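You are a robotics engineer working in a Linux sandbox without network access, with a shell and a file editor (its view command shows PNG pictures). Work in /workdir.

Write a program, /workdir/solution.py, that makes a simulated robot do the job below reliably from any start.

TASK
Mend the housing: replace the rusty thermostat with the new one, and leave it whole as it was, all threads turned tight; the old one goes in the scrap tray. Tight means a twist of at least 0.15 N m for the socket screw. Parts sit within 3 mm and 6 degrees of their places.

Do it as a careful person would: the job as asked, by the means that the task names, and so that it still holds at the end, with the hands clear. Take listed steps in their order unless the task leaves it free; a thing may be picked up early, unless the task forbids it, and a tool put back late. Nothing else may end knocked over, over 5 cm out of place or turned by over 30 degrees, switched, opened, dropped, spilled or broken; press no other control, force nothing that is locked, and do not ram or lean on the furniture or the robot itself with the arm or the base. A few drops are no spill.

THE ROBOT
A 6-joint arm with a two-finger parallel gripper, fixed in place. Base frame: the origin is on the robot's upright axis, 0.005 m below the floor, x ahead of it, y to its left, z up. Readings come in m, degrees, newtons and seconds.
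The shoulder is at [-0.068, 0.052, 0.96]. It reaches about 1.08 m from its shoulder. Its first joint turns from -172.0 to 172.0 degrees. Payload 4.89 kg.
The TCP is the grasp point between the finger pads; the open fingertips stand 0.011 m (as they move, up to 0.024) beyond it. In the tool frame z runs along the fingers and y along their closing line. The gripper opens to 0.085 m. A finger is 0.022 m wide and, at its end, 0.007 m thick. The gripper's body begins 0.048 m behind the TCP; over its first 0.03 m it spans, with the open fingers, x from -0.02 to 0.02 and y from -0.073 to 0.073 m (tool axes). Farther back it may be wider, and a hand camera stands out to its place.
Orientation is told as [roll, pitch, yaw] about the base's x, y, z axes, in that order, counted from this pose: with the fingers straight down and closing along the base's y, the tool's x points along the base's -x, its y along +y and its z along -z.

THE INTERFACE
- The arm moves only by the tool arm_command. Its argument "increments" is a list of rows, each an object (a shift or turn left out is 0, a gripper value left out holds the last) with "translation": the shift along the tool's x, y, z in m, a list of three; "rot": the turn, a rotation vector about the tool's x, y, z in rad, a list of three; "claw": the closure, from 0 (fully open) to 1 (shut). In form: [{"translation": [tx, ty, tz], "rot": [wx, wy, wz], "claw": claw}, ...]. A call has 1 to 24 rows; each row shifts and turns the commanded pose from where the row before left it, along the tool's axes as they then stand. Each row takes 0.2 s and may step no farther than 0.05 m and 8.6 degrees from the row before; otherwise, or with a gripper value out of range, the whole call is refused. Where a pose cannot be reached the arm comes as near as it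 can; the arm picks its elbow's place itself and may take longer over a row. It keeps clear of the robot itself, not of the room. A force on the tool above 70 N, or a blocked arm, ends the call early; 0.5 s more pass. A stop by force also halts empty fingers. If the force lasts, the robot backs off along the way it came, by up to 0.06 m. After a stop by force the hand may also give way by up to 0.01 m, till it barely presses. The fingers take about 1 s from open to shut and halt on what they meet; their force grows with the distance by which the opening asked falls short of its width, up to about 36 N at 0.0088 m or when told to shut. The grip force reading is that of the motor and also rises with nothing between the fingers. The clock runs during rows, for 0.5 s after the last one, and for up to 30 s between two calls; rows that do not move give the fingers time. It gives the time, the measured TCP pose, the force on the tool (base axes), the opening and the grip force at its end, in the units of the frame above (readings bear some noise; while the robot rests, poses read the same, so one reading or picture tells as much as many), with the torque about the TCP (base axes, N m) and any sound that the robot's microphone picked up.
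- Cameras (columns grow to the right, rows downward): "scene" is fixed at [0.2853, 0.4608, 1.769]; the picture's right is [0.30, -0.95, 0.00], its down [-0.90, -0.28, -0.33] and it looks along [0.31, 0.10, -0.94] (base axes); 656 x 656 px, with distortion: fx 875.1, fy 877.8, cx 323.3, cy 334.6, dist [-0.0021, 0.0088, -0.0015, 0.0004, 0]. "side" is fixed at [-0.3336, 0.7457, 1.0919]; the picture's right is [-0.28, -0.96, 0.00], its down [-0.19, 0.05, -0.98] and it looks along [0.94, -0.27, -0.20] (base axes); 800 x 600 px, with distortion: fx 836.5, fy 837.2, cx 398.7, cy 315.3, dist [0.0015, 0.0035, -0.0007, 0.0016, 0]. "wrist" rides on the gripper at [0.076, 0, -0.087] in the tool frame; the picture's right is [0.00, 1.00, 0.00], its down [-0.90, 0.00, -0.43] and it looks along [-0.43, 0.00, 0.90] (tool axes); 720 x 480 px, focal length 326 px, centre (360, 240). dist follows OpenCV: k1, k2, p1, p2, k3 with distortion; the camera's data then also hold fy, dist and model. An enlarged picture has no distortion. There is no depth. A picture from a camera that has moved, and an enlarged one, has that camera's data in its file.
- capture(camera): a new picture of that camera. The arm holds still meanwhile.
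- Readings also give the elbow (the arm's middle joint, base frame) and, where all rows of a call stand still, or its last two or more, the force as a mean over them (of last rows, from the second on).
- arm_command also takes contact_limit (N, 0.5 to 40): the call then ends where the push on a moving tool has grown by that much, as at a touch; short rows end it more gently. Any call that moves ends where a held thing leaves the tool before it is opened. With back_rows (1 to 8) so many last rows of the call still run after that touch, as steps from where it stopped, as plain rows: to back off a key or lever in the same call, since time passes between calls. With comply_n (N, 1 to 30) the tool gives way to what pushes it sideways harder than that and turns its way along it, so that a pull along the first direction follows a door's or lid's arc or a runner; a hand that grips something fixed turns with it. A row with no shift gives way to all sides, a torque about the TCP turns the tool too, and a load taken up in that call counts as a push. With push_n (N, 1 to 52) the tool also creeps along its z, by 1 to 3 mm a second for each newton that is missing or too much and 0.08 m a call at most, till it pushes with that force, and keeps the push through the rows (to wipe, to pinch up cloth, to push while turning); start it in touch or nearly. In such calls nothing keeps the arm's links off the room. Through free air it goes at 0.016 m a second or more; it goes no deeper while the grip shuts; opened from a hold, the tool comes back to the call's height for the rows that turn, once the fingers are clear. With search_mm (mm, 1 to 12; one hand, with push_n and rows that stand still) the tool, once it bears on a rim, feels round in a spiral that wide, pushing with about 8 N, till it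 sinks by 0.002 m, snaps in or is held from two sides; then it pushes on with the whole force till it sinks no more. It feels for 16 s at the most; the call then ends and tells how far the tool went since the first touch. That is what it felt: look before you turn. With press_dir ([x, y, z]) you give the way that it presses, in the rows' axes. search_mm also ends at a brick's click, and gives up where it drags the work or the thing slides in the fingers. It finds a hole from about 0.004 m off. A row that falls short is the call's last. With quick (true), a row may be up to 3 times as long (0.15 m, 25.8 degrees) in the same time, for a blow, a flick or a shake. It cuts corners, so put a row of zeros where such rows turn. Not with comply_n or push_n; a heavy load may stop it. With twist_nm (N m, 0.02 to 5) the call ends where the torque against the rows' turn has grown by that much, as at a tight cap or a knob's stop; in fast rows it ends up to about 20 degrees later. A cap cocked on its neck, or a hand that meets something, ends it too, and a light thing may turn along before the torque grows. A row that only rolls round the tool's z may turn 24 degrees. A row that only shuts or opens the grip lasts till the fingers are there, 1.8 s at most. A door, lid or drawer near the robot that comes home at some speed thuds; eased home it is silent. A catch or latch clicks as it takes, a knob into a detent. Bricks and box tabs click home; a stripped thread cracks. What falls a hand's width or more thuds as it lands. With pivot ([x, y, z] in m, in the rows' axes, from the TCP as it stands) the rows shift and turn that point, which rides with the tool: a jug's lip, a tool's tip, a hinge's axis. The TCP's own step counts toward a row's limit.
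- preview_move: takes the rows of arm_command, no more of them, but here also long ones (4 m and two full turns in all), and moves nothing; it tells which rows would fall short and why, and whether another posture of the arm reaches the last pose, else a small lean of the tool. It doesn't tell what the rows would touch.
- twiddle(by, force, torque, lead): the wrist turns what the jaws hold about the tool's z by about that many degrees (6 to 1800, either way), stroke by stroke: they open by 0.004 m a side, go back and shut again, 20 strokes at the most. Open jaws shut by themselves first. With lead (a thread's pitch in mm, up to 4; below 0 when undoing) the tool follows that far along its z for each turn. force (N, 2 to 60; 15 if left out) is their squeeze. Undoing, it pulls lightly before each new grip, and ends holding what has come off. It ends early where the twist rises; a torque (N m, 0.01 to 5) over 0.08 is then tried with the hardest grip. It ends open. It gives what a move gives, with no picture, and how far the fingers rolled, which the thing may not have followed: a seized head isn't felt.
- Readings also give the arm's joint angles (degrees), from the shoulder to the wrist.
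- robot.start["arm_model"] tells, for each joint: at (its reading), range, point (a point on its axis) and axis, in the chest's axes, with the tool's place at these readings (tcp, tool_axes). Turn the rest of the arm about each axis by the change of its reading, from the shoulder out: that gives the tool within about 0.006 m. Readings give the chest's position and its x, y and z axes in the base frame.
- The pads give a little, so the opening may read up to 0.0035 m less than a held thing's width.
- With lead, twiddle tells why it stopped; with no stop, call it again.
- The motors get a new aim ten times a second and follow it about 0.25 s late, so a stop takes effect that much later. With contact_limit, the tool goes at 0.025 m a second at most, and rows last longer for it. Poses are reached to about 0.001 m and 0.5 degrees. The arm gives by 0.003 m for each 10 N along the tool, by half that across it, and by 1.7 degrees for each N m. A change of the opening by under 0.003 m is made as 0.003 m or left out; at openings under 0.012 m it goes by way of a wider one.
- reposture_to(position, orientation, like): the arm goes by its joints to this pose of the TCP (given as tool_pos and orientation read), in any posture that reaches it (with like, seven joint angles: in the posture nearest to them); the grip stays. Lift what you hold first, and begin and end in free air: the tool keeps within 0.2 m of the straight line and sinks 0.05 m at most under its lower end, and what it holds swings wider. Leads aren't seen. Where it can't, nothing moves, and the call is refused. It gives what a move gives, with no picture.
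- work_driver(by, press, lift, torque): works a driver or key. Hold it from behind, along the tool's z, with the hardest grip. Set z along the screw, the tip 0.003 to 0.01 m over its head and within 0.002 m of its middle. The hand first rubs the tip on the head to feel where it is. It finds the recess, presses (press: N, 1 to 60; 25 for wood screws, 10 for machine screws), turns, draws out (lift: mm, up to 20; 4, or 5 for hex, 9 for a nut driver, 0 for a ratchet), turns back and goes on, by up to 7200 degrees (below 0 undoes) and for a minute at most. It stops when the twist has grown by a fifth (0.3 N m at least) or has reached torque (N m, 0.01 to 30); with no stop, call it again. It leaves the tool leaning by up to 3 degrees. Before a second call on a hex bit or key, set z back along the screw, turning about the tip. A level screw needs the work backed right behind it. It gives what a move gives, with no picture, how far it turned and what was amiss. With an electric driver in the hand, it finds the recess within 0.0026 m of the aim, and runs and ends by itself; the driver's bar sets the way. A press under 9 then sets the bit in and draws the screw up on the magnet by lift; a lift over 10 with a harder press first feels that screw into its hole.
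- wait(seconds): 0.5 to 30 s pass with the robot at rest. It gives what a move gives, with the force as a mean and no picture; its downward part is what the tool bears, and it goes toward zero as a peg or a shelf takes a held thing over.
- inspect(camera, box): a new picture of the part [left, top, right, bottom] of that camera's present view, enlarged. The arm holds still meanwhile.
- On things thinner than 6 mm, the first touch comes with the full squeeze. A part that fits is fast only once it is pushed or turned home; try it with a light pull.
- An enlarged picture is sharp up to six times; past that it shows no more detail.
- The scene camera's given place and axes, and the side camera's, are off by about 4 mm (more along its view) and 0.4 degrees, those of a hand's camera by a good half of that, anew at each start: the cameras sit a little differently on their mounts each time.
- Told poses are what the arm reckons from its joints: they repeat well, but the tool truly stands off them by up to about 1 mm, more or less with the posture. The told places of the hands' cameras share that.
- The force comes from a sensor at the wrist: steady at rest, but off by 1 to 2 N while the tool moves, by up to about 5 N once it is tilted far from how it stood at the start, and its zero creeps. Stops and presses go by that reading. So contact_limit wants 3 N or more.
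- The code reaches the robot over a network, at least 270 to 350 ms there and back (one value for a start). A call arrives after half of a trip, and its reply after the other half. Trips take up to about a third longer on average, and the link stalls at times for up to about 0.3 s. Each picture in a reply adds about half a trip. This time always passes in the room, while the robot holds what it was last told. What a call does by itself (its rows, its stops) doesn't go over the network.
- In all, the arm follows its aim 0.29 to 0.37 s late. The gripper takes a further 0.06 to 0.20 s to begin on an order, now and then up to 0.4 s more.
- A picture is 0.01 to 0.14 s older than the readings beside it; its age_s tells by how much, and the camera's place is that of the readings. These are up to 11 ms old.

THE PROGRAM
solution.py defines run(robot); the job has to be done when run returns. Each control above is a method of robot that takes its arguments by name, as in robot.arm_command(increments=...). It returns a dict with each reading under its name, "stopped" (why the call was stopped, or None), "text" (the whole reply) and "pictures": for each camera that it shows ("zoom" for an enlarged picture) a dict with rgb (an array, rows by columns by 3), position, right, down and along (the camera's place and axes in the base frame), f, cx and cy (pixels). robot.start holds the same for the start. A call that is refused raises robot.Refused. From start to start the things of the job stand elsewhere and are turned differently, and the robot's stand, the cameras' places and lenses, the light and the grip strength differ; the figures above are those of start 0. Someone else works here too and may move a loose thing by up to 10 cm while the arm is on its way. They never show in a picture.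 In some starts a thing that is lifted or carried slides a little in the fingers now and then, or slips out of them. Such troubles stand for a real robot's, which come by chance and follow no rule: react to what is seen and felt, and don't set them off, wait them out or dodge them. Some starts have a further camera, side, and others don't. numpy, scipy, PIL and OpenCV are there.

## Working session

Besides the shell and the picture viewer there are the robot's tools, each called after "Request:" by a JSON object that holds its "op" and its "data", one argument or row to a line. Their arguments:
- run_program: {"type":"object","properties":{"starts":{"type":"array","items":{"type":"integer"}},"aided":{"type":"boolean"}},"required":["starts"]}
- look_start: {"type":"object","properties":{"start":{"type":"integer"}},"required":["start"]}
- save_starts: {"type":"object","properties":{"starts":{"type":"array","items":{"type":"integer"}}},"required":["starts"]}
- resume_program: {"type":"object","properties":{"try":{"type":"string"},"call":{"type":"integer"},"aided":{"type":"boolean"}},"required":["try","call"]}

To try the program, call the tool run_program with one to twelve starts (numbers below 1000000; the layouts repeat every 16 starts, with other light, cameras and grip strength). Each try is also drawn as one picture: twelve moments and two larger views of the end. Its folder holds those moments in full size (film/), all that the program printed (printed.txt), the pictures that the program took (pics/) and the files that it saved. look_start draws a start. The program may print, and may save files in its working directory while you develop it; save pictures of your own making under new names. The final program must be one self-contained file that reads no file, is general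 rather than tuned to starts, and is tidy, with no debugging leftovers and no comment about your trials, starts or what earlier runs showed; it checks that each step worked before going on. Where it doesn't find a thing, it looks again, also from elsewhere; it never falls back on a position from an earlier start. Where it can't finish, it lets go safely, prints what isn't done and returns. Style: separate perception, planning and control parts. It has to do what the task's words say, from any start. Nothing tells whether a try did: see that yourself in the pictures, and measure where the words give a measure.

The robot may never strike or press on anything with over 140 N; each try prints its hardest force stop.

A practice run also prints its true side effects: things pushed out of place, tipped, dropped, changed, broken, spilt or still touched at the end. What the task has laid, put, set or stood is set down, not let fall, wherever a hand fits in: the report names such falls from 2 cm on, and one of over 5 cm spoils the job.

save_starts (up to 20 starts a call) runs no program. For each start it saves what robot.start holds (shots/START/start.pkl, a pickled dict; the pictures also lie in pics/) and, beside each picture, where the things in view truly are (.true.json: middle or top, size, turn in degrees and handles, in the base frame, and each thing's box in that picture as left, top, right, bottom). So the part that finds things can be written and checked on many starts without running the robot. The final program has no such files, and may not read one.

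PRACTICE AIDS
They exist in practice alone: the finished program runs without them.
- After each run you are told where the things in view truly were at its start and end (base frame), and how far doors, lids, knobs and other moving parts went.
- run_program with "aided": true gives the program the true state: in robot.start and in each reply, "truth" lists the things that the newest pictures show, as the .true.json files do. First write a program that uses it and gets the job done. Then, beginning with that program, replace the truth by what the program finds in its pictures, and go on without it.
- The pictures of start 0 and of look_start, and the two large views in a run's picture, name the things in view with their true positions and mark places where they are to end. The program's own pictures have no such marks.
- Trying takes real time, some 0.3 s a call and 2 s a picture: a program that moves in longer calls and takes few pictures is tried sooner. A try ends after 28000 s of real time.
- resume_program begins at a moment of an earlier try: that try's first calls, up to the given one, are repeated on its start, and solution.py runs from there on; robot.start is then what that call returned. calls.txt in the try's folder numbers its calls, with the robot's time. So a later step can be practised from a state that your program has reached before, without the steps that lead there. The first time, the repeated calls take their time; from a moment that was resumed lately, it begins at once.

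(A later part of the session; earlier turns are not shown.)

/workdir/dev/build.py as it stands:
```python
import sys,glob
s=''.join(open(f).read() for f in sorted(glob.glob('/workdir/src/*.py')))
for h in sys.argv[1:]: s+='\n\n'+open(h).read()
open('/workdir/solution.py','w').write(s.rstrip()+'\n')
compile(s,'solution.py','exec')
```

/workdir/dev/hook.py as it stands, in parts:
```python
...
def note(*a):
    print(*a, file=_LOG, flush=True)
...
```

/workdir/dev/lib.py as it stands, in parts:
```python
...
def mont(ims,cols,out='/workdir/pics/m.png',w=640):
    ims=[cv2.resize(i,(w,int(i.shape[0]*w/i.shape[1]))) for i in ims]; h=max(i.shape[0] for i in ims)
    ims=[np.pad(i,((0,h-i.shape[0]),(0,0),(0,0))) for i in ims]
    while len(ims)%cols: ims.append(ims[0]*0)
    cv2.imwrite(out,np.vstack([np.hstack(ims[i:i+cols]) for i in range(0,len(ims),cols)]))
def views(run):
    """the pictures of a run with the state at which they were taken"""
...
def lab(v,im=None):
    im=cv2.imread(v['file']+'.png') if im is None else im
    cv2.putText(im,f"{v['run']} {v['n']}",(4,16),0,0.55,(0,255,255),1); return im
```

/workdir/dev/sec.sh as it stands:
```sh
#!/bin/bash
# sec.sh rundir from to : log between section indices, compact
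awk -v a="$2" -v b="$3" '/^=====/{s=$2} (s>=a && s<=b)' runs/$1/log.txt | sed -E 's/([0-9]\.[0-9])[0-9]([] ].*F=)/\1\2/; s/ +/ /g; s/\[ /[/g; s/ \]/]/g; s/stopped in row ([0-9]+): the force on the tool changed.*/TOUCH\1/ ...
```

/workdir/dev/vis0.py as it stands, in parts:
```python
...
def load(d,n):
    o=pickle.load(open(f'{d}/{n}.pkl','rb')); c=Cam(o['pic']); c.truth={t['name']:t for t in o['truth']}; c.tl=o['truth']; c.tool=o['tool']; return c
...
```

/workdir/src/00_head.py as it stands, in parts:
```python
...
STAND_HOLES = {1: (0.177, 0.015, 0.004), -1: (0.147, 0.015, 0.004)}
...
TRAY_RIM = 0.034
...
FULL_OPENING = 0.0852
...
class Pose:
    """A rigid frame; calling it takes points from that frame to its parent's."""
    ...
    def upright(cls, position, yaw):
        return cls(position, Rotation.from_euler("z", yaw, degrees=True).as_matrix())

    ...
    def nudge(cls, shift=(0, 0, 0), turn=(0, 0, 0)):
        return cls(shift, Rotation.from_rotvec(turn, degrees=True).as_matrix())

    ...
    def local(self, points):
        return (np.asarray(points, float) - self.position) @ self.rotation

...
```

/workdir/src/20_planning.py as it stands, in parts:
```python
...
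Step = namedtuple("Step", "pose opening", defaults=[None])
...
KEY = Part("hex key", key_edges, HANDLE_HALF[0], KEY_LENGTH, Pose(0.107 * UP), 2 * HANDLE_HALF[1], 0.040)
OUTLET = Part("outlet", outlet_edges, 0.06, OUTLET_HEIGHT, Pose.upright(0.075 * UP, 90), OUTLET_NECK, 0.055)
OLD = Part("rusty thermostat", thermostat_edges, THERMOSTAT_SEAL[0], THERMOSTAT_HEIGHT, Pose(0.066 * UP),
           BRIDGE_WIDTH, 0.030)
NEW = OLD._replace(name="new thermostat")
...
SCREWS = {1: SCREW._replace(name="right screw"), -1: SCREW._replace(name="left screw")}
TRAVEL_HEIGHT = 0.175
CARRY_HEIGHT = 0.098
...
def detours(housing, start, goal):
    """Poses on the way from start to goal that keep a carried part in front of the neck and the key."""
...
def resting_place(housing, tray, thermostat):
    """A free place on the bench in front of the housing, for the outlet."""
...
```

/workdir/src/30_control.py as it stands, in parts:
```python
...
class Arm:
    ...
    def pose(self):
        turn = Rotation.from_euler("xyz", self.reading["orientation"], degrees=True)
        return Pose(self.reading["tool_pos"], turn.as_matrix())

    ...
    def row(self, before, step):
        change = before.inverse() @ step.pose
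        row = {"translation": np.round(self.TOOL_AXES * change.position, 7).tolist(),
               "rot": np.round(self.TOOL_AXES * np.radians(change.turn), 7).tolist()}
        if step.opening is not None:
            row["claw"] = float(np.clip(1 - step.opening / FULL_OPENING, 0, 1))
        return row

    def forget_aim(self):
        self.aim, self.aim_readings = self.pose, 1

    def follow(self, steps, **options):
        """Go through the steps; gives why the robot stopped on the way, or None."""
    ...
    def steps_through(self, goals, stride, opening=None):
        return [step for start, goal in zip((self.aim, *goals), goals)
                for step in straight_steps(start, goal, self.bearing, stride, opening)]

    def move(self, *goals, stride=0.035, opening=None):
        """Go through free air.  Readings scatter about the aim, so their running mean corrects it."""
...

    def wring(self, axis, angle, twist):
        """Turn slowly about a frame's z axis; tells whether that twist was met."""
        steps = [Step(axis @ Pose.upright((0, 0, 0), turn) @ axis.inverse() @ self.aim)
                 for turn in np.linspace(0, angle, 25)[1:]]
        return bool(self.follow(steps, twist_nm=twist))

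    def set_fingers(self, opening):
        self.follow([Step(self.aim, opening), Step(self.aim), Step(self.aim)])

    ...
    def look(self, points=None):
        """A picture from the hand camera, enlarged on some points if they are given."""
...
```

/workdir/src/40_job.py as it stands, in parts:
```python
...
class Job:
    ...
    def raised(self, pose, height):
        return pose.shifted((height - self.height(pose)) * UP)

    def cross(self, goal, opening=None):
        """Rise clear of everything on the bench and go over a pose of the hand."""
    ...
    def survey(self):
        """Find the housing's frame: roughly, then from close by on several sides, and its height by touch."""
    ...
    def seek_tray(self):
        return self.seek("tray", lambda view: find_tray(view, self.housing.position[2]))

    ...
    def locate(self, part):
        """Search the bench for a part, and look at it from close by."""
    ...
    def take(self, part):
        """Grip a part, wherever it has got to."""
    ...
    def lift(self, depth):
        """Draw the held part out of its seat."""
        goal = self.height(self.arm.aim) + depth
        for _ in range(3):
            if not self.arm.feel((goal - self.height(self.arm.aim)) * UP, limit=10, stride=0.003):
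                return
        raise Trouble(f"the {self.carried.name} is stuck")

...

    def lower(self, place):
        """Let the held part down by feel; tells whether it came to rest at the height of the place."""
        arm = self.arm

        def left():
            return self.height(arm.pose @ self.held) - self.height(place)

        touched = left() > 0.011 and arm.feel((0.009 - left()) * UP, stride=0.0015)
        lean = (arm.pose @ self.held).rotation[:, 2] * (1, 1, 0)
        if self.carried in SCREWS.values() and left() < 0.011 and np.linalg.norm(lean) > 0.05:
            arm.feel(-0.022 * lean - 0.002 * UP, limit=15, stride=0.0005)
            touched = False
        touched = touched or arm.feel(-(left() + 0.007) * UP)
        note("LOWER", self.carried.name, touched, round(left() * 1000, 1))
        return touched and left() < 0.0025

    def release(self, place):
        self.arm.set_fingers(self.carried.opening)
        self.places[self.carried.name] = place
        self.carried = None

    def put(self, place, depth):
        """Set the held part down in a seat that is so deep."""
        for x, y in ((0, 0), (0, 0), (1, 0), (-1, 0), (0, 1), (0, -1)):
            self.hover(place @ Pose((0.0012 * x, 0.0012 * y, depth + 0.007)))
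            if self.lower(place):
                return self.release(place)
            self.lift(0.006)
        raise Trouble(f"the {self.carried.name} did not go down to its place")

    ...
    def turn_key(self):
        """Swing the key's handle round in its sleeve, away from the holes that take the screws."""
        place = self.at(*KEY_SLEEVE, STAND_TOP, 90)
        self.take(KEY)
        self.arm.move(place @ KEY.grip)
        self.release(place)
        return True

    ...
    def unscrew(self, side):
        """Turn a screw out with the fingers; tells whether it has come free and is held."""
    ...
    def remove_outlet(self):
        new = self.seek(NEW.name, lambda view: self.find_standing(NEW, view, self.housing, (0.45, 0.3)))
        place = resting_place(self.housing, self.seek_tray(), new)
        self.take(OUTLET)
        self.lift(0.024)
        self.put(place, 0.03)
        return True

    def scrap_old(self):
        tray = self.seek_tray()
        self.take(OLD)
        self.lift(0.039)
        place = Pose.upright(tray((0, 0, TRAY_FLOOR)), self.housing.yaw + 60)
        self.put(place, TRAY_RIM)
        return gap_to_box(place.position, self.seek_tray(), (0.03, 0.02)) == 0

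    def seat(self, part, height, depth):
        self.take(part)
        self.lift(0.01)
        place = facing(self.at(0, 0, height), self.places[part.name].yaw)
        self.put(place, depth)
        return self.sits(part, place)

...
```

Request:
{"op": "resume_program", "data": {
  "try": "runs/015_start0",
  "call": 160,
  "aided": true
}}

```text
start 0: the program ran to its end; ended at 675 s after 89 calls; force stops 0; side effects: th new is still touched; picture: runs/016_start0/film.png
truly, at the start (base frame, m): new thermostat middle [0.675, 0.446, 0.773], turned -41.0 degrees; water outlet middle [0.66, 0.583, 0.839], turned -52.0 degrees; socket screw middle [0.631, 0.62, 0.81], turned -52.0 degrees; socket screw middle [0.69, 0.545, 0.81], turned -52.0 degrees; rusty thermostat middle [0.66, 0.583, 0.797], turned -52.0 degrees; scrap top [0.498, 0.706, 0.749], turned -34.0 degrees
truly, at the end (base frame, m): new thermostat middle [0.661, 0.582, 0.809], turned -52.0 degrees; water outlet middle [0.552, 0.497, 0.781], turned -52.0 degrees; socket screw middle [0.764, 0.475, 0.763], turned -78.0 degrees; socket screw middle [0.782, 0.452, 0.763], turned 126.0 degrees; rusty thermostat middle [0.499, 0.71, 0.777], turned 9.0 degrees; scrap top [0.498, 0.706, 0.749], turned -34.0 degrees; hex key middle [0.807, 0.419, 0.818], turned 38.0 degrees; scrap tray middle [0.498, 0.706, 0.762], turned -34.0 degrees; leaflet middle [0.86, 0.737, 0.878], turned -58.0 degrees
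feel15 0,0 from [-0.26 -0.52 10.32] [-0.11  0.34  0.2 ] 
     to [ 0.46  0.06 -0.58] [ 2.93 -3.56 12.3 ] 
feel15 0.8,0 from [-0.04  0.07 10.82] [-0.54  0.93 -0.5 ] 
     to [ 0.52  0.14 -0.68] [ 1.52 -3.09 11.2 ] 
feel15 0,0.8 from [-0.51  0.94 10.72] [0.65 0.51 0.8 ] 
     to [ 0.5   0.28 -0.68] [ 3.67 -3.75 10.8 ] 
feel15 -1.5,0 from [-1.43 -0.24 11.12] [ 0.52 -0.15 -0.5 ] 
     to [-0.37 -0.18  4.62] [ 0.6  -0.21  0.7 ]  the force on the tool changed b
feel15 0,-1.5 from [ 0.27 -1.31 11.22] [ 0.38 -0.17  0.5 ] 
     to [ 1.12 -0.71 -0.08] [ 1.84 -1.06 13.  ] 
feel15 2,2 from [ 2.32  2.29 11.12] [ 0.49 -0.51  0.5 ] 
     to [1.48 1.54 5.62] [ 0.05 -2.7   1.7 ]  the force on the tool changed b
comply 0,0 from [-0.18  0.05 10.42] [-0.18 -0.24  0.1 ] 
     to [ 1.2  -0.77 -0.28] [ 2.   -0.04  5.2 ] 
comply 0.8,0 from [ 0.32  0.05 10.52] [ 0.03 -0.28  0.6 ] 
     to [ 1.05 -0.15 -0.18] [ 2.36 -1.21  5.  ] 
comply 0,0.8 from [ 0.05  1.01 10.52] [-0.15 -0.52 -0.2 ] 
     to [ 0.87 -0.39  3.42] [ 2.   -1.18 10.7 ] 
comply -1.5,0 from [-0.97  0.03 11.52] [-0.16  0.12  0.3 ] 
     to [-0.61  0.    4.92] [ 2.1  -0.88 12.3 ] 
comply 0,-1.5 from [ 0.16 -1.61 11.02] [ 0.49 -0.51  1.  ] 
     to [ 0.81 -0.46 -0.58] [ 2.96 -0.28  3.6 ] 
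comply 2,2 from [ 2.02  2.39 10.52] [0.06 0.08 0.5 ] 
     to [ 2.39  0.58 -0.58] [-0.13 -2.44  3.6 ] 
search 0,0 from [-1.44  0.4  10.22] [-0.17  0.76  0.5 ] 
     to [ 0.79 -0.32 -1.38] [ 1.27 -0.49  1.  ] it sank and bears again, or is h
search 0.8,0 from [ 0.52  0.14 10.92] [1.26 0.16 0.5 ] 
     to [ 1.6  -0.58 -1.48] [-3.   -2.22  8.5 ] 
search 0,0.8 from [-0.09  0.99 11.42] [-0.16  0.12 -0.3 ] 
     to [ 1.06  0.35 -1.58] [0.31 0.39 1.8 ] it sank and bears again, or is h
search -1.5,0 from [-1.47  0.04 10.72] [ 0.84  0.1  -0.5 ] 
     to [ 0.13 -0.19 -1.68] [ 0.16 -0.12  1.5 ] it sank and bears again, or is h
search 0,-1.5 from [ 0.54 -1.78 11.22] [0.28 0.03 0.  ] 
     to [ 0.53  0.64 -1.68] [-0.4  -0.19  1.1 ] it sank and bears again, or is h
search 2,2 from [ 1.98  2.17 11.52] [0.12 0.16 0.4 ] 
     to [ 1.67 -0.   -1.98] [-0.33 -0.75  1.8 ] it sank and bears again, or is h
Done.
```

```bash
cd /workdir && grep -E "sank" runs/016_start0/log.txt | head -3 | cut -c1-420; python3 - <<'EOF'
p=open('src/30_control.py').read()
p=p.replace('''    def wring(self''','''    def ease_in(self):
        """Push lightly and feel round till the held part sinks into its seat."""
        self.follow([Step(self.aim)] * 4, push_n=8, search_mm=3)
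        self.forget_aim()

    def wring(self''')
open('src/30_control.py','w').write(p)
p=open('src/40_job.py').read()
p=p.replace('''        note("LOWER", self.carried.name, touched, round(left() * 1000, 1))
        return touched and left() < 0.0025
''','''        note("LOWER", self.carried.name, touched, round(left() * 1000, 1))
        if snug and touched and left() > 0.0015:
            arm.ease_in()
            note("EASED", round(left() * 1000, 1))
        return touched and left() < 0.0025
''')
p=p.replace("def lower(self, place):","def lower(self, place, snug):").replace("if self.lower(place):","if self.lower(place, snug):").replace("def put(self, place, depth):","def put(self, place, depth, snug=True):")
p=p.replace("self.put(place, 0.03)","self.put(place, 0.03, snug=False)").replace("self.put(place, TRAY_RIM)","self.put(place, TRAY_RIM, snug=False)")
open('src/40_job.py','w').write(p)
EOF
cat > dev/sum.sh <<'EOF'
#!/bin/bash
for r in "$@"; do echo "--- $r"; grep -E "^(=====|[A-Z]{4,})" runs/$r/log.txt | grep -vE "${SKIP:-^HELD}" | sed -E 's/ +/ /g; s/^===== ([0-9]+).*/#\1/; s/ thermostat//; s/ screw//; s/hex //' | tr '\n' '|'; echo; done
EOF
chmod +x dev/sum.sh; python3 dev/build.py dev/hook.py
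```

```text
61 t=594.3 arm [4, 8, 3] p=[ 0.79 -0.32 88.62] y=0.1 tl=1.0 F=[ 1.39 -1.24  5.66] T=[0.01 0.07 0.01] w=12.0 g=35.8 stopped in row 4: it sank and bears again, or is held from two sides; the commanded pose is now the measured one
stopped in row 4: it sank and bears again, or is held from two sides; the commanded pose is now the measured one
72 t=631.6 arm [4, 8, 3] p=[ 1.06  0.35 88.42] y=0.4 tl=0.9 F=[ 0.49 -3.04  7.04] T=[-0.08 -0.    0.02] w=12.0 g=35.5 stopped in row 4: it sank and bears again, or is held from two sides; the commanded pose is now the measured one
```

Request:
{"op": "run_program", "data": {
  "starts": [34,37,38,39,40,41,42,43,44,45,46,47],
  "aided": true
}}

```text
start 34: the program ran to its end; ended at 961 s after 295 calls; force stops 0; side effects: none; picture: runs/017_start34/film.png
truly, at the start (base frame, m): new thermostat middle [0.395, 0.596, 0.764], turned 148.0 degrees; water outlet middle [0.476, 0.677, 0.83], turned -40.0 degrees; socket screw middle [0.439, 0.708, 0.801], turned -40.0 degrees; socket screw middle [0.513, 0.646, 0.801], turned -40.0 degrees; rusty thermostat middle [0.476, 0.677, 0.788], turned -40.0 degrees; scrap top [0.287, 0.831, 0.74], turned -26.0 degrees
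truly, at the end (base frame, m): new thermostat middle [0.476, 0.677, 0.788], turned 140.0 degrees; water outlet middle [0.476, 0.677, 0.83], turned -40.0 degrees; socket screw middle [0.439, 0.708, 0.801], turned -96.0 degrees; socket screw middle [0.513, 0.646, 0.801], turned -83.0 degrees; rusty thermostat middle [0.286, 0.832, 0.768], turned 20.0 degrees; scrap top [0.287, 0.831, 0.74], turned -26.0 degrees; hex key middle [0.656, 0.548, 0.809], turned -40.0 degrees; scrap tray middle [0.287, 0.831, 0.753], turned -26.0 degrees; leaflet middle [0.622, 0.901, 0.868], turned -50.0 degrees
Done.

start 37: the program ran to its end; ended at 499 s after 135 calls; force stops 0; side effects: th old is still touched; picture: runs/017_start37/film.png
truly, at the start (base frame, m): new thermostat middle [0.553, 0.582, 0.772], turned -50.0 degrees; water outlet middle [0.62, 0.647, 0.838], turned -47.0 degrees; socket screw middle [0.587, 0.682, 0.809], turned -47.0 degrees; socket screw middle [0.652, 0.611, 0.809], turned -47.0 degrees; rusty thermostat middle [0.62, 0.646, 0.796], turned -47.0 degrees; scrap top [0.535, 0.791, 0.748], turned -38.0 degrees
truly, at the end (base frame, m): new thermostat middle [0.553, 0.582, 0.772], turned -50.0 degrees; water outlet middle [0.436, 0.654, 0.78], turned -47.0 degrees; socket screw middle [0.731, 0.549, 0.762], turned -58.0 degrees; socket screw middle [0.751, 0.526, 0.762], turned 119.0 degrees; rusty thermostat middle [0.55, 0.76, 0.881], turned 1.0 degrees; scrap top [0.535, 0.791, 0.748], turned -38.0 degrees; scrap tray middle [0.535, 0.791, 0.761], turned -38.0 degrees; leaflet middle [0.865, 0.796, 0.876], turned -60.0 degrees; hex key middle [0.779, 0.495, 0.817], turned 43.0 degrees
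Not done: scrap the rusty thermostat: a place is out of the arm's reach

start 38: the program ran to its end; ended at 427 s after 135 calls; force stops 0; side effects: th old is still touched; picture: runs/017_start38/film.png
truly, at the start (base frame, m): new thermostat middle [0.449, 0.563, 0.76], turned 110.0 degrees; water outlet middle [0.424, 0.729, 0.825], turned -42.0 degrees; socket screw middle [0.388, 0.761, 0.796], turned -42.0 degrees; socket screw middle [0.46, 0.697, 0.796], turned -42.0 degrees; rusty thermostat middle [0.424, 0.729, 0.784], turned -42.0 degrees; scrap top [0.263, 0.885, 0.735], turned -57.0 degrees
truly, at the end (base frame, m): new thermostat middle [0.449, 0.563, 0.76], turned 110.0 degrees; water outlet middle [0.332, 0.625, 0.768], turned -42.0 degrees; socket screw middle [0.544, 0.642, 0.75], turned -42.0 degrees; socket screw middle [0.566, 0.621, 0.75], turned 146.0 degrees; rusty thermostat middle [0.266, 0.883, 0.868], turned 17.0 degrees; scrap top [0.263, 0.885, 0.735], turned -57.0 degrees; scrap tray middle [0.263, 0.885, 0.749], turned -57.0 degrees; leaflet middle [0.584, 0.987, 0.864], turned -59.0 degrees; hex key middle [0.599, 0.593, 0.805], turned 49.0 degrees
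Not done: scrap the rusty thermostat: a place is out of the arm's reach

start 39: the program ran to its end; ended at 431 s after 137 calls; force stops 0; side effects: th old is still touched; picture: runs/017_start39/film.png
truly, at the start (base frame, m): new thermostat middle [0.365, 0.74, 0.775], turned 125.0 degrees; water outlet middle [0.512, 0.673, 0.84], turned -49.0 degrees; socket screw middle [0.48, 0.709, 0.811], turned -49.0 degrees; socket screw middle [0.543, 0.637, 0.811], turned -49.0 degrees; rusty thermostat middle [0.512, 0.673, 0.799], turned -49.0 degrees; scrap top [0.414, 0.9, 0.75], turned -34.0 degrees
truly, at the end (base frame, m): new thermostat middle [0.365, 0.74, 0.775], turned 125.0 degrees; water outlet middle [0.406, 0.581, 0.783], turned -49.0 degrees; socket screw middle [0.62, 0.573, 0.765], turned -51.0 degrees; socket screw middle [0.639, 0.548, 0.765], turned 114.0 degrees; rusty thermostat middle [0.447, 0.817, 0.883], turned -11.0 degrees; scrap top [0.414, 0.9, 0.75], turned -34.0 degrees; scrap tray middle [0.414, 0.9, 0.764], turned -34.0 degrees; leaflet middle [0.723, 0.74, 0.879], turned -38.0 degrees; hex key middle [0.667, 0.518, 0.82], turned 41.0 degrees
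Not done: scrap the rusty thermostat: a place is out of the arm's reach

start 40: the program ran to its end; ended at 948 s after 289 calls; force stops 0; side effects: none; picture: runs/017_start40/film.png
truly, at the start (base frame, m): new thermostat middle [0.381, 0.559, 0.777], turned -85.0 degrees; water outlet middle [0.48, 0.621, 0.842], turned -47.0 degrees; socket screw middle [0.448, 0.657, 0.813], turned -47.0 degrees; socket screw middle [0.512, 0.586, 0.813], turned -47.0 degrees; rusty thermostat middle [0.48, 0.621, 0.801], turned -47.0 degrees; scrap top [0.306, 0.765, 0.752], turned -41.0 degrees; hex key middle [0.639, 0.47, 0.821], turned -47.0 degrees
truly, at the end (base frame, m): new thermostat middle [0.481, 0.622, 0.801], turned -47.0 degrees; water outlet middle [0.48, 0.621, 0.842], turned -48.0 degrees; socket screw middle [0.448, 0.657, 0.813], turned -82.0 degrees; socket screw middle [0.512, 0.586, 0.813], turned -76.0 degrees; rusty thermostat middle [0.306, 0.767, 0.781], turned 12.0 degrees; scrap top [0.306, 0.765, 0.752], turned -41.0 degrees; hex key middle [0.639, 0.47, 0.821], turned -48.0 degrees; scrap tray middle [0.306, 0.765, 0.766], turned -41.0 degrees; leaflet middle [0.66, 0.844, 0.881], turned -62.0 degrees
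Done.

start 41: the program ran to its end; ended at 917 s after 291 calls; force stops 0; side effects: none; picture: runs/017_start41/film.png
truly, at the start (base frame, m): new thermostat middle [0.474, 0.558, 0.763], turned -17.0 degrees; water outlet middle [0.469, 0.698, 0.829], turned -43.0 degrees; socket screw middle [0.434, 0.731, 0.8], turned -43.0 degrees; socket screw middle [0.504, 0.666, 0.8], turned -43.0 degrees; rusty thermostat middle [0.469, 0.698, 0.787], turned -43.0 degrees; scrap top [0.353, 0.83, 0.739], turned -31.0 degrees
truly, at the end (base frame, m): new thermostat middle [0.469, 0.698, 0.787], turned -43.0 degrees; water outlet middle [0.469, 0.698, 0.829], turned -43.0 degrees; socket screw middle [0.434, 0.731, 0.8], turned -92.0 degrees; socket screw middle [0.504, 0.666, 0.8], turned -76.0 degrees; rusty thermostat middle [0.352, 0.833, 0.767], turned 17.0 degrees; scrap top [0.353, 0.83, 0.739], turned -31.0 degrees; hex key middle [0.641, 0.558, 0.808], turned -42.0 degrees; scrap tray middle [0.353, 0.83, 0.752], turned -31.0 degrees; leaflet middle [0.676, 0.809, 0.867], turned -38.0 degrees
Done.

start 42: the program ran to its end; ended at 944 s after 299 calls; force stops 0; side effects: none; picture: runs/017_start42/film.png
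truly, at the start (base frame, m): new thermostat middle [0.521, 0.447, 0.774], turned 52.0 degrees; water outlet middle [0.474, 0.633, 0.84], turned -41.0 degrees; socket screw middle [0.438, 0.665, 0.811], turned -41.0 degrees; socket screw middle [0.51, 0.602, 0.811], turned -41.0 degrees; rusty thermostat middle [0.474, 0.633, 0.798], turned -41.0 degrees; scrap top [0.293, 0.691, 0.75], turned -12.0 degrees; scrap tray middle [0.293, 0.691, 0.763], turned -12.0 degrees
truly, at the end (base frame, m): new thermostat middle [0.475, 0.633, 0.798], turned 139.0 degrees; water outlet middle [0.474, 0.634, 0.84], turned -41.0 degrees; socket screw middle [0.438, 0.665, 0.811], turned -69.0 degrees; socket screw middle [0.51, 0.602, 0.811], turned -72.0 degrees; rusty thermostat middle [0.293, 0.694, 0.778], turned 19.0 degrees; scrap top [0.293, 0.691, 0.75], turned -12.0 degrees; hex key middle [0.649, 0.501, 0.819], turned -41.0 degrees; scrap tray middle [0.293, 0.691, 0.763], turned -12.0 degrees; leaflet middle [0.655, 0.786, 0.878], turned -32.0 degrees
Done.

start 43: the program ran to its end; ended at 447 s after 154 calls; force stops 0; side effects: none; picture: runs/017_start43/film.png
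truly, at the start (base frame, m): new thermostat middle [0.345, 0.57, 0.76], turned 178.0 degrees; water outlet middle [0.397, 0.708, 0.825], turned -44.0 degrees; socket screw middle [0.363, 0.742, 0.796], turned -44.0 degrees; socket screw middle [0.432, 0.675, 0.796], turned -44.0 degrees; rusty thermostat middle [0.397, 0.708, 0.784], turned -44.0 degrees; scrap top [0.182, 0.867, 0.735], turned -43.0 degrees; hex key middle [0.565, 0.566, 0.804], turned -44.0 degrees; scrap tray middle [0.182, 0.867, 0.749], turned -43.0 degrees
truly, at the end (base frame, m): new thermostat middle [0.345, 0.57, 0.76], turned 178.0 degrees; water outlet middle [0.241, 0.663, 0.768], turned -44.0 degrees; socket screw middle [0.513, 0.617, 0.75], turned -67.0 degrees; socket screw middle [0.535, 0.596, 0.75], turned 155.0 degrees; rusty thermostat middle [0.271, 0.731, 0.755], turned 7.0 degrees; scrap top [0.182, 0.867, 0.735], turned -43.0 degrees; scrap tray middle [0.182, 0.867, 0.749], turned -43.0 degrees; leaflet middle [0.53, 0.981, 0.864], turned -46.0 degrees; hex key middle [0.565, 0.566, 0.805], turned 46.0 degrees
Not done: scrap the rusty thermostat: the rusty thermostat was not found

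start 44: the program ran to its end; ended at 1168 s after 311 calls; force stops 0; side effects: none; picture: runs/017_start44/film.png
truly, at the start (base frame, m): new thermostat middle [0.665, 0.355, 0.762], turned -18.0 degrees; water outlet middle [0.643, 0.588, 0.827], turned -52.0 degrees; socket screw middle [0.614, 0.626, 0.798], turned -52.0 degrees; socket screw middle [0.673, 0.551, 0.798], turned -52.0 degrees; rusty thermostat middle [0.643, 0.588, 0.786], turned -52.0 degrees; scrap top [0.457, 0.656, 0.737], turned -71.0 degrees
truly, at the end (base frame, m): new thermostat middle [0.643, 0.589, 0.786], turned -52.0 degrees; water outlet middle [0.643, 0.588, 0.827], turned -54.0 degrees; socket screw middle [0.614, 0.626, 0.798], turned -105.0 degrees; socket screw middle [0.673, 0.551, 0.798], turned -83.0 degrees; rusty thermostat middle [0.457, 0.658, 0.766], turned 8.0 degrees; scrap top [0.457, 0.656, 0.737], turned -71.0 degrees; hex key middle [0.79, 0.426, 0.806], turned -52.0 degrees; scrap tray middle [0.457, 0.656, 0.751], turned -71.0 degrees; leaflet middle [0.768, 0.841, 0.866], turned -69.0 degrees
Done.

start 45: the program ran to its end; ended at 1106 s after 301 calls; force stops 0; side effects: none; picture: runs/017_start45/film.png
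truly, at the start (base frame, m): new thermostat middle [0.4, 0.702, 0.773], turned 145.0 degrees; water outlet middle [0.443, 0.791, 0.838], turned -43.0 degrees; socket screw middle [0.408, 0.824, 0.809], turned -43.0 degrees; socket screw middle [0.478, 0.758, 0.809], turned -43.0 degrees; rusty thermostat middle [0.443, 0.791, 0.797], turned -43.0 degrees; scrap top [0.234, 0.889, 0.748], turned -73.0 degrees
truly, at the end (base frame, m): new thermostat middle [0.443, 0.791, 0.797], turned 137.0 degrees; water outlet middle [0.443, 0.791, 0.838], turned -44.0 degrees; socket screw middle [0.408, 0.824, 0.809], turned -71.0 degrees; socket screw middle [0.478, 0.758, 0.809], turned -66.0 degrees; rusty thermostat middle [0.234, 0.888, 0.777], turned 17.0 degrees; scrap top [0.234, 0.889, 0.748], turned -73.0 degrees; hex key middle [0.613, 0.652, 0.817], turned -43.0 degrees; scrap tray middle [0.234, 0.889, 0.762], turned -73.0 degrees; leaflet middle [0.56, 1.077, 0.877], turned -27.0 degrees
Done.

start 46: the program ran to its end; ended at 962 s after 296 calls; force stops 0; side effects: none; picture: runs/017_start46/film.png
truly, at the start (base frame, m): new thermostat middle [0.347, 0.695, 0.76], turned -16.0 degrees; water outlet middle [0.435, 0.749, 0.825], turned -42.0 degrees; socket screw middle [0.399, 0.781, 0.796], turned -42.0 degrees; socket screw middle [0.47, 0.717, 0.796], turned -42.0 degrees; rusty thermostat middle [0.435, 0.749, 0.784], turned -42.0 degrees; scrap top [0.205, 0.824, 0.735], turned -45.0 degrees; hex key middle [0.608, 0.614, 0.804], turned -42.0 degrees
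truly, at the end (base frame, m): new thermostat middle [0.435, 0.749, 0.784], turned -41.0 degrees; water outlet middle [0.435, 0.749, 0.825], turned -42.0 degrees; socket screw middle [0.399, 0.781, 0.796], turned -84.0 degrees; socket screw middle [0.47, 0.717, 0.796], turned -99.0 degrees; rusty thermostat middle [0.206, 0.825, 0.764], turned 19.0 degrees; scrap top [0.205, 0.824, 0.735], turned -45.0 degrees; hex key middle [0.606, 0.613, 0.804], turned -42.0 degrees; scrap tray middle [0.205, 0.824, 0.749], turned -45.0 degrees; leaflet middle [0.654, 0.91, 0.864], turned -45.0 degrees
Done.

start 47: the program ran to its end; ended at 1034 s after 316 calls; force stops 0; side effects: none; picture: runs/017_start47/film.png
truly, at the start (base frame, m): new thermostat middle [0.506, 0.451, 0.775], turned -140.0 degrees; water outlet middle [0.478, 0.663, 0.841], turned -47.0 degrees; socket screw middle [0.445, 0.698, 0.812], turned -47.0 degrees; socket screw middle [0.511, 0.629, 0.812], turned -47.0 degrees; rusty thermostat middle [0.478, 0.663, 0.799], turned -47.0 degrees; scrap top [0.267, 0.753, 0.751], turned -77.0 degrees; hex key middle [0.639, 0.515, 0.82], turned -47.0 degrees
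truly, at the end (base frame, m): new thermostat middle [0.477, 0.664, 0.799], turned 133.0 degrees; water outlet middle [0.478, 0.663, 0.841], turned -47.0 degrees; socket screw middle [0.445, 0.698, 0.812], turned -85.0 degrees; socket screw middle [0.511, 0.629, 0.812], turned -105.0 degrees; rusty thermostat middle [0.266, 0.753, 0.779], turned 13.0 degrees; scrap top [0.267, 0.753, 0.751], turned -77.0 degrees; hex key middle [0.639, 0.515, 0.82], turned -47.0 degrees; scrap tray middle [0.267, 0.753, 0.764], turned -77.0 degrees; leaflet middle [0.699, 0.837, 0.879], turned -67.0 degrees
Done.
```

```bash
cd /workdir; for r in 37 38 39; do dev/sec.sh 017_start$r 5 5 | grep -v "^ \*" | tail -4 | cut -c1-260; grep -m1 "scrap tray" runs/017_start$r/log.txt; done; dev/sec.sh 017_start43 5 5 | grep -B4 -A3 DROPPED | cut -c1-250; python3 - <<'EOF'
import re,glob,numpy as np,collections
np.set_printoptions(precision=2,suppress=True,linewidth=170)
H=collections.defaultdict(list);S=collections.defaultdict(list)
for f in sorted(glob.glob('runs/01[57]_*/log.txt')):
    sec=0
    for l in open(f):
        if l.startswith('====='): sec=int(l.split()[1])
        if l.startswith(('HELD','SEEN')):
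            name=l[5:l.index('[')].strip(); v=[float(x) for x in re.findall(r'-?\d+\.?\d*',l[l.index('['):])]
            if l.startswith('HELD'):
                H[name].append(v)
                if abs(v[0])>1.6 or abs(v[2])>3 or abs(v[4])>2 or v[6]<0.55: print(f[5:16],sec,l.strip())
            else:
                S[name,sec].append(v)
                if np.hypot(v[0],v[1])>1.5 or abs(v[3])>1.8 or v[4]<0.42: print(f[5:16],sec,l.strip())
for k,v in H.items(): v=np.array(v); print(k,len(v),np.median(v,0),v[:,-1].min())
for k,v in S.items(): v=np.array(v); print(k,len(v),np.median(v,0),v[:,-1].min())
EOF
SKIP='^(HELD|SEEN|LOWER .* True -?(0\.|1\.[0-4])|LIFT .* -?0\.[0-3])' dev/sum.sh $(cd runs; ls -d 017*) | sed -E 's/(#[0-9]+\|)+(#[0-9]+\|)/\2/g'
```

```text
134 t=497.2 arm [8] p=[-127.0 25.59 173.51] y=45.8 tl=0.2 F=[0.43 -0.12 -0.3] T=[0.03 0.08 0.01] w=11.9 g=19.6 
 TEXT : [[1.0, 0.0001, 0.0], [-0.0001, 1.0, 0.0], [0.0, 0.0, 1.0]]
135 t=498.4 arm [2] p=[-130.8 26.21 174.01] y=47.9 tl=0.6 F=[-0.14 -0.01 -0.8] T=[0.04 -0.01 0.03] w=11.9 g=19.5 
 TEXT : [[1.0, 0.0, 0.0], [0.0, 1.0, 0.0], [0.0, 0.0, 1.0]]
      * scrap tray [-173.83   36.59   13.34] yaw 9 tilt 0 [-3.66 31.34]
134 t=425.6 arm [8] p=[-219.1 9.81 174.09] y=58.5 tl=0.2 F=[-0.64 -0.03 -0.6] T=[0.02 -0.06 -0.01] w=12.1 g=41.1 
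 TEXT : [[1.0, 0.0001, 0.0], [-0.0001, 1.0, 0.0], [0.0, 0.0, 1.0]]
135 t=426.8 arm [1] p=[-220.6 10.18 173.69] y=59.0 tl=0.4 F=[-0.16 -0.27 -0.2] T=[0.05 -0.02 0.] w=12.1 g=41.0 
 TEXT : [[1.0, 0.0, 0.0], [0.0, 1.0, -0.0001], [0.0, 0.0001, 1.0]]
      * scrap tray [-230.45   12.88   21.72] yaw -15 tilt 0 [ 3.72 38.72]
136 t=429.8 arm [8] p=[-148.7 44.8 173.99] y=37.4 tl=0.4 F=[0.47 -0.67 -1.2] T=[0.12 0.04 -0.01] w=12.0 g=43.5 
 TEXT : [[1.0, 0.0001, 0.0], [-0.0001, 1.0, -0.0001], [0.0, 0.0001, 1.0]]
137 t=431.0 arm [3] p=[-151.4 44.17 174.19] y=38.4 tl=0.5 F=[-0.23 -0.73 -1.1] T=[0.12 -0.04 0.] w=12.0 g=43.5 
 TEXT : [[1.0, 0.0, 0.0], [0.0, 1.0, 0.0], [0.0, 0.0, 1.0]]
      * scrap tray [-231.94   71.13   22.94] yaw 15 tilt 0 [ 4.94 39.94]
 * rusty thermostat [-0.41 -0.36 137.4] yaw 0 tilt 0 [108.4 166.4]
141 t=427.1 arm [8] p=[-211.3 -26.77 174.3] y=47.8 tl=0.2 F=[-0.84 1. 0.4] T=[-0.14 -0.11 0.01] w=0.0 g=30.1 stopped in row 7: the held thing left the tool; the commanded pose is now the measured one heard=thud
 * water outlet [-80.03 -142.18 36.4] yaw 0 tilt 0 [0.4 72.4]
 * rusty thermostat [-106. -72.54 23.4] yaw 51 tilt 132 [-16.6 62.4]
DROPPED
142 t=429.2 arm [3] p=[-211.5 -26.84 173.8] y=47.8 tl=0.2 F=[-1.41 0.23 0.33] T=[-0.03 -0.23 0.01] w=30.0 g=0.1 
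 * rusty thermostat [-106. -72.54 23.4] yaw 51 tilt 132 [-15.6 62.4]
143 t=431.6 arm [7] p=[1.2 -80.43 259.6] y=90.1 tl=0.5 F=[-1.57 -0.97 1.] T=[0.12 -0.22 -0.01] w=85.1 g=0.0 
015_start17 5 HELD rusty thermostat [-0.95  0.23 -5.15] [0.05 0.83 0.03] 0.67
015_start17 5 HELD rusty thermostat [-1.19  0.08 -4.61] [ 0.12  0.89 -0.29] 0.67
015_start17 12 SEEN hex key [-0.34  4.37  0.39] -0.2 0.91
017_start40 7 SEEN outlet [ 0.35 -1.77  2.59] -0.2 0.55
017_start40 8 SEEN left screw [-0.59  0.13 -0.2 ] -0.0 0.39
017_start40 12 SEEN hex key [ 0.31  1.59 -0.64] 8.2 0.23
017_start41 12 SEEN hex key [ 0.11 -2.58  0.08] 0.1 0.94
017_start42 12 SEEN hex key [ 3.4  -2.3  -1.42] -0.0 0.86
017_start42 14 HELD hex key [1.81 0.08 0.04] [-0.07  0.29  0.65] 0.88
017_start43 2 HELD right screw [-1.07 -0.13  3.64] [-0.03 -0.83 -0.18] 0.82
017_start43 2 HELD right screw [-1.38  0.07  3.17] [-0.02 -0.67 -0.17] 0.85
017_start44 4 HELD outlet [-0.   -2.48 -6.93] [-1.26  0.03  0.15] 0.74
017_start44 4 HELD outlet [-0.21 -2.61 -7.05] [-1.31  0.07  0.11] 0.74
017_start44 7 SEEN outlet [-0.17  0.7  -0.07] -0.9 0.4
017_start44 12 SEEN hex key [-2.18  0.56  0.84] 0.0 1.0
017_start45 4 SEEN outlet [-0.22 -1.79  2.28] -0.1 0.57
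017_start45 7 SEEN outlet [-0.28 -1.59  2.91] 0.0 0.57
017_start45 8 SEEN left screw [ 0.31 -0.48 -0.36] 0.0 0.4
017_start45 12 HELD hex key [-2.01 -0.35 -0.54] [-0.09  1.43  0.18] 0.77
017_start45 12 HELD hex key [-2.17 -0.11 -0.33] [-0.11  1.45  0.13] 0.79
017_start45 13 HELD hex key [-6.92  0.22  1.84] [-0.02  3.37  0.63] 0.79
017_start45 13 HELD hex key [-2.01  0.01  0.08] [-0.02  1.27  0.78] 0.77
017_start45 13 HELD hex key [-1.73  0.05 -0.19] [-0.02  0.98  0.7 ] 0.84
017_start45 14 HELD hex key [-2.85 -0.18 -0.27] [-0.02  1.75  0.72] 0.88
017_start45 14 HELD hex key [-2.77 -0.26  0.47] [-0.04  1.88  0.71] 0.89
017_start46 13 HELD hex key [-4.37  0.26 -1.65] [0.08 2.58 0.76] 0.75
017_start47 5 HELD rusty thermostat [-0.58 -0.32 -6.31] [0.27 0.32 0.05] 0.68
017_start47 5 HELD rusty thermostat [-0.05 -0.09 -5.85] [ 0.33 -0.06  0.15] 0.67
017_start47 7 SEEN outlet [0.39 0.47 0.61] 1.1 0.07
017_start47 10 HELD right screw [ 0.13  0.01 -3.11] [ 0.54 -1.38  1.84] 0.9
017_start47 14 HELD hex key [-1.8  -0.22  0.01] [0.01 0.2  0.48] 0.83
right screw 56 [-0.33 -0.02  1.17  0.04 -0.1  -0.01  0.83] 0.63
left screw 59 [ 0.09 -0.04  0.72 -0.03 -0.17 -0.03  0.9 ] 0.63
outlet 60 [ 0.01  0.09 -0.17 -0.09 -0.05  0.03  0.85] 0.7
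rusty thermostat 25 [ 0.04  0.    0.13  0.07  0.6  -0.05  0.65] 0.6
new thermostat 52 [-0.02 -0.04  0.38 -0.01 -0.52 -0.06  0.64] 0.6
hex key 66 [ 0.11 -0.01 -0.2  -0.02 -0.11  0.53  0.8 ] 0.7
('hex key', 1) 16 [-0.04  0.04 -0.11  0.    1.  ] 1.0
('outlet', 4) 15 [0.08 0.06 0.01 0.   0.74] 0.55
('rusty thermostat', 5) 15 [ 0.38 -0.02 -0.4   0.4   0.67] 0.62
('new thermostat', 6) 21 [ 0.05 -0.02 -0.2  -0.2   0.77] 0.72
('outlet', 7) 21 [-0.14 -0.08 -0.04  0.    0.75] 0.07
('left screw', 8) 10 [-0.06  0.08 -0.13  0.    0.44] 0.39
('right screw', 10) 9 [-0.1   0.29 -0.04  0.    0.49] 0.45
('hex key', 12) 9 [ 0.09 -0.03 -0.01  0.    1.  ] 0.23
--- 017_start34
#0|LIFT -1 1.34|#12|TIGHT -1 73.0 True 0.13|#13|TIGHT 1 73.6 True 0.19|#15|
--- 017_start37
#0|LIFT -1 2.63|#5|
--- 017_start38
#0|LIFT -1 -2.25|#5|
--- 017_start39
#0|LIFT -1 -2.94|#2|LOWER right True 13.2|EASED 0.6|#3|LOWER left True 12.7|EASED 0.2|#5|
--- 017_start40
#0|LIFT -1 1.63|#12|TIGHT -1 73.6 True 0.07|#13|TIGHT 1 73.7 True 0.14|#15|
--- 017_start41
#0|LIFT -1 1.14|#12|TIGHT -1 74.0 True 0.18|#13|TIGHT 1 73.6 True 0.17|#15|
--- 017_start42
#0|LIFT -1 -3.63|#12|TIGHT -1 73.6 True 0.2|#13|TIGHT 1 73.8 True 0.18|#15|
--- 017_start43
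#0|LIFT -1 0.74|#5|DROPPED|
--- 017_start44
#0|LIFT -1 -2.98|#7|LOWER outlet True 2.9|EASED -0.7|#8|LOWER left True 13.1|EASED 4.1|LOWER left True 13.0|EASED 5.4|LOWER left True 12.5|EASED -0.1|#12|TIGHT -1 73.5 True 0.02|#13|TIGHT 1 73.7 True 0.08|#15|
--- 017_start45
#0|LIFT -1 2.2|#6|LOWER new True 6.0|EASED 0.0|#12|TIGHT -1 77.9 False 0.02|TIGHT -1 73.6 True 0.1|#13|TIGHT 1 73.5 True 0.1|#15|
--- 017_start46
#0|LIFT -1 1.1|#6|LOWER new True 5.4|EASED -0.1|#12|TIGHT -1 73.6 True 0.09|#13|TIGHT 1 73.7 True 0.2|#15|
--- 017_start47
#0|LIFT -1 -2.79|#5|LOWER rusty True 6.1|#12|TIGHT -1 78.7 False 0.03|TIGHT -1 74.0 True 0.14|#13|TIGHT 1 73.6 True 0.2|#15|
```

```bash
cd /workdir && python3 - <<'EOF'
exec(open('dev/lib.py').read())
a=views('017_start43')[-5:]; b=views('015_start36')[-5:]
mont([lab(a[0]),lab(a[2]),lab(b[0]),lab(b[3])],2,w=720)
s=pickle.load(open('shots/0/start.pkl','rb')); print(s.keys()); print(s['arm_model'])
for n in (5,6,7): print(pickle.load(open(f'shots/{n}/start.pkl','rb'))['arm_model']['joints'][:2] if 'joints' in s['arm_model'] else '')
EOF
```

```text
dict_keys(['stopped', 'text', 'time_s', 'tool_pos', 'orientation', 'force', 'ft_torque', 'gripper_width', 'gripper_force', 'joint angles', 'elbow', 'chest position', 'chest axes', 'pictures', 'arm_model'])
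{'at': [67.75, -7.92, 0.0, 113.36, 105.45, 89.95, 67.79], 'range': [[-170.0, 170.0], [-95.0, 112.0], [0.0, 0.0], [2.0, 164.0], [-66.0, 273.0], [-170.0, 170.0], [-175.0, 175.0]], 'point': [[0.06, 0.0, 0.0], [-0.0677, 0.0522, 0.0], [-0.0677, 0.0522, 0.0], [0.0314, -0.0515, 0.421], [0.1744, 0.2982, 0.3165], [0.0569, 0.3463, 0.3165], [0.0946, 0.4389, 0.2165]], 'axis': [[0.0, 0.0, 1.0], [-0.9256, 0.3786, 0.0], [0.0, 0.0, 0.0], [-0.9256, 0.3786, 0.0], [0.9256, -0.3786, 0.0], [-0.3786, -0.9256, 0.0], [-0.0008, 0.0004, -1.0]], 'slides': [False, False, False, False, False, False, False], 'tcp': [0.0945, 0.4389, 0.0745], 'tool_axes': [[-1.0, 0.0007, 0.0008], [0.0007, 1.0, 0.0004], [-0.0008, 0.0004, -1.0]]}
```

View /workdir/pics/m.png

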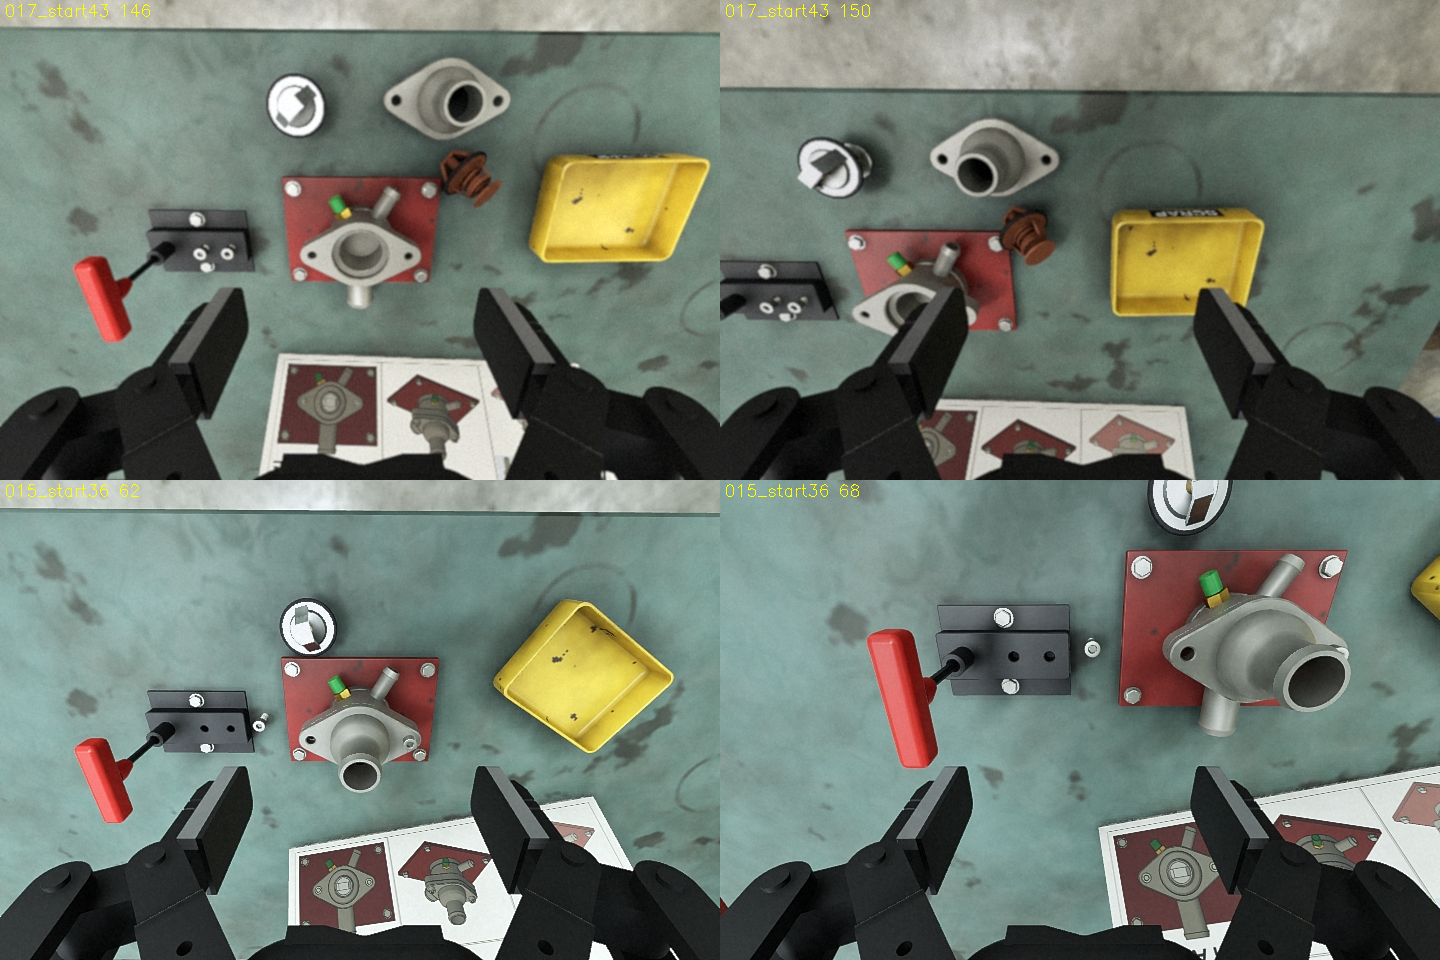

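```bash
cd /workdir && python3 - <<'EOF'
exec(open('dev/lib.py').read())
a=views('017_start43')[-5]
for t in a['truth']:
    if 'rusty' in t['name'] or 'key' in t['name']: print(t)
EOF
cat > dev/x_drops.py <<'EOF'
def _snap(job):
    for x, y, z in ((0.15, -0.04, 0.23), (-0.15, -0.04, 0.23), (0, -0.08, 0.26)):
        try: job.cross(job.at(x, y, z, 90), FULL_OPENING)
        except OutOfReach: pass
        job.arm.look()
def _before(job): _snap(job)
def _after(job): _snap(job)
def _close(job, part, c):
    for yaw in (20, 90, 160):
        try: job.cross(Pose.upright(c, job.housing.yaw + yaw) @ Pose((0.01, 0, 0)), FULL_OPENING)
        except OutOfReach: pass
        r = max(part.radius, part.height / 2) + 0.02
        job.arm.look(np.array([c + r * w for w in (*np.eye(3), *-np.eye(3))]))
def _drop(job, part, goal, rng):
    arm = job.arm
    h = max(TRAVEL_HEIGHT, CARRY_HEIGHT + part.grip.position[2])
    arm.move(job.raised(arm.aim, h), stride=0.02)
    goal = job.raised(goal @ part.grip, h)
    steps = arm.steps_through([*detours(job.housing, arm.aim, goal), goal], 0.012)
    k = rng.integers(0, len(steps))
    steps = (steps + steps[-1:] * 3)[:k + 3]
    steps[k] = Step(steps[k].pose, 0.07)
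    try: arm.follow(steps)
    except Dropped: pass
    job.carried = None
    arm.set_fingers(FULL_OPENING)
    at = job.housing.local(steps[k].pose.position)
    _after(job)
    name = {'outlet': 'water outlet', 'left screw': 'socket screw', 'right screw': 'socket screw'}.get(part.name, part.name)
    ts = [t for t in arm.robot.capture(camera='wrist')['truth'] if t['name'] == name and all(np.linalg.norm(np.subtract(t['centre'], u)) > 0.004 for u in job.known)]
    if not ts: print(part.name[:3], 'lost', end='; '); return
    t = ts[0]; job.known.append(t['centre'])
    note('FELL', part.name, at[:2] * 1000, job.housing.local(t['centre']) * 1000, t['tilt'])
    if job.housing.local(t['centre'])[1] < 0.09: _close(job, part, np.array(t['centre']))
def _exp(job):
    job.survey()
    rng = np.random.default_rng(int(abs(job.housing.position[0]) * 1e7))
    job.known = [job.at(-0.048, 0, 0.065).position.tolist()]
    job.turn_key()
    def guard(f):
        try: f()
        except Trouble as e:
            note('TROUBLE', e); job.carried = None; job.arm.set_fingers(0.05)
    def screw(side):
        _before(job); job.unscrew(side); job.lift(0.014); _drop(job, SCREWS[side], job.at(*STAND_HOLES[side]), rng)
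    def other(part, goal):
        _before(job); job.take(part); job.lift(0.03); _drop(job, part, goal, rng)
    tray = job.seek_tray(); new = job.locate(NEW)
    r = job.arm.robot.preview_move(increments=[job.arm.row(job.arm.aim, Step(job.at(0, 0.3, 0.2, 90)))]); note('PREVIEW', {k: v for k, v in r.items() if k != 'truth'})
    r = job.arm.robot.preview_move(increments=[job.arm.row(job.arm.aim, Step(job.at(0, -0.1, 0.1, 0) @ Pose.nudge(turn=(0, 55, 0))))]); note('PREVIEW', {k: v for k, v in r.items() if k != 'truth'})
    guard(lambda: screw(1)); guard(lambda: screw(-1))
    guard(lambda: other(OUTLET, resting_place(job.housing, tray, new)))
    guard(lambda: other(OLD, job.at(*job.housing.local(tray.position) * (0.7, 0, 0))))
    guard(lambda: other(NEW, job.at(0, 0, 0)))
    guard(lambda: other(KEY, job.at(-0.048, 0, 0, 90)))
Job.plan = lambda self: [('x', lambda: _exp(self))]
EOF
python3 dev/build.py dev/hook.py dev/x_drops.py
```

```text
{'name': 'rusty thermostat', 'centre': [0.271, 0.731, 0.755], 'size': [0.055, 0.055, 0.057], 'yaw': 7.0, 'tilt': 132, 'foot_top_z': [0.716, 0.794]}
{'name': 'hex key', 'centre': [0.565, 0.566, 0.805], 'size': [0.08, 0.018, 0.11], 'yaw': 46.0, 'tilt': 0, 'foot_top_z': [0.749, 0.86]}
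```

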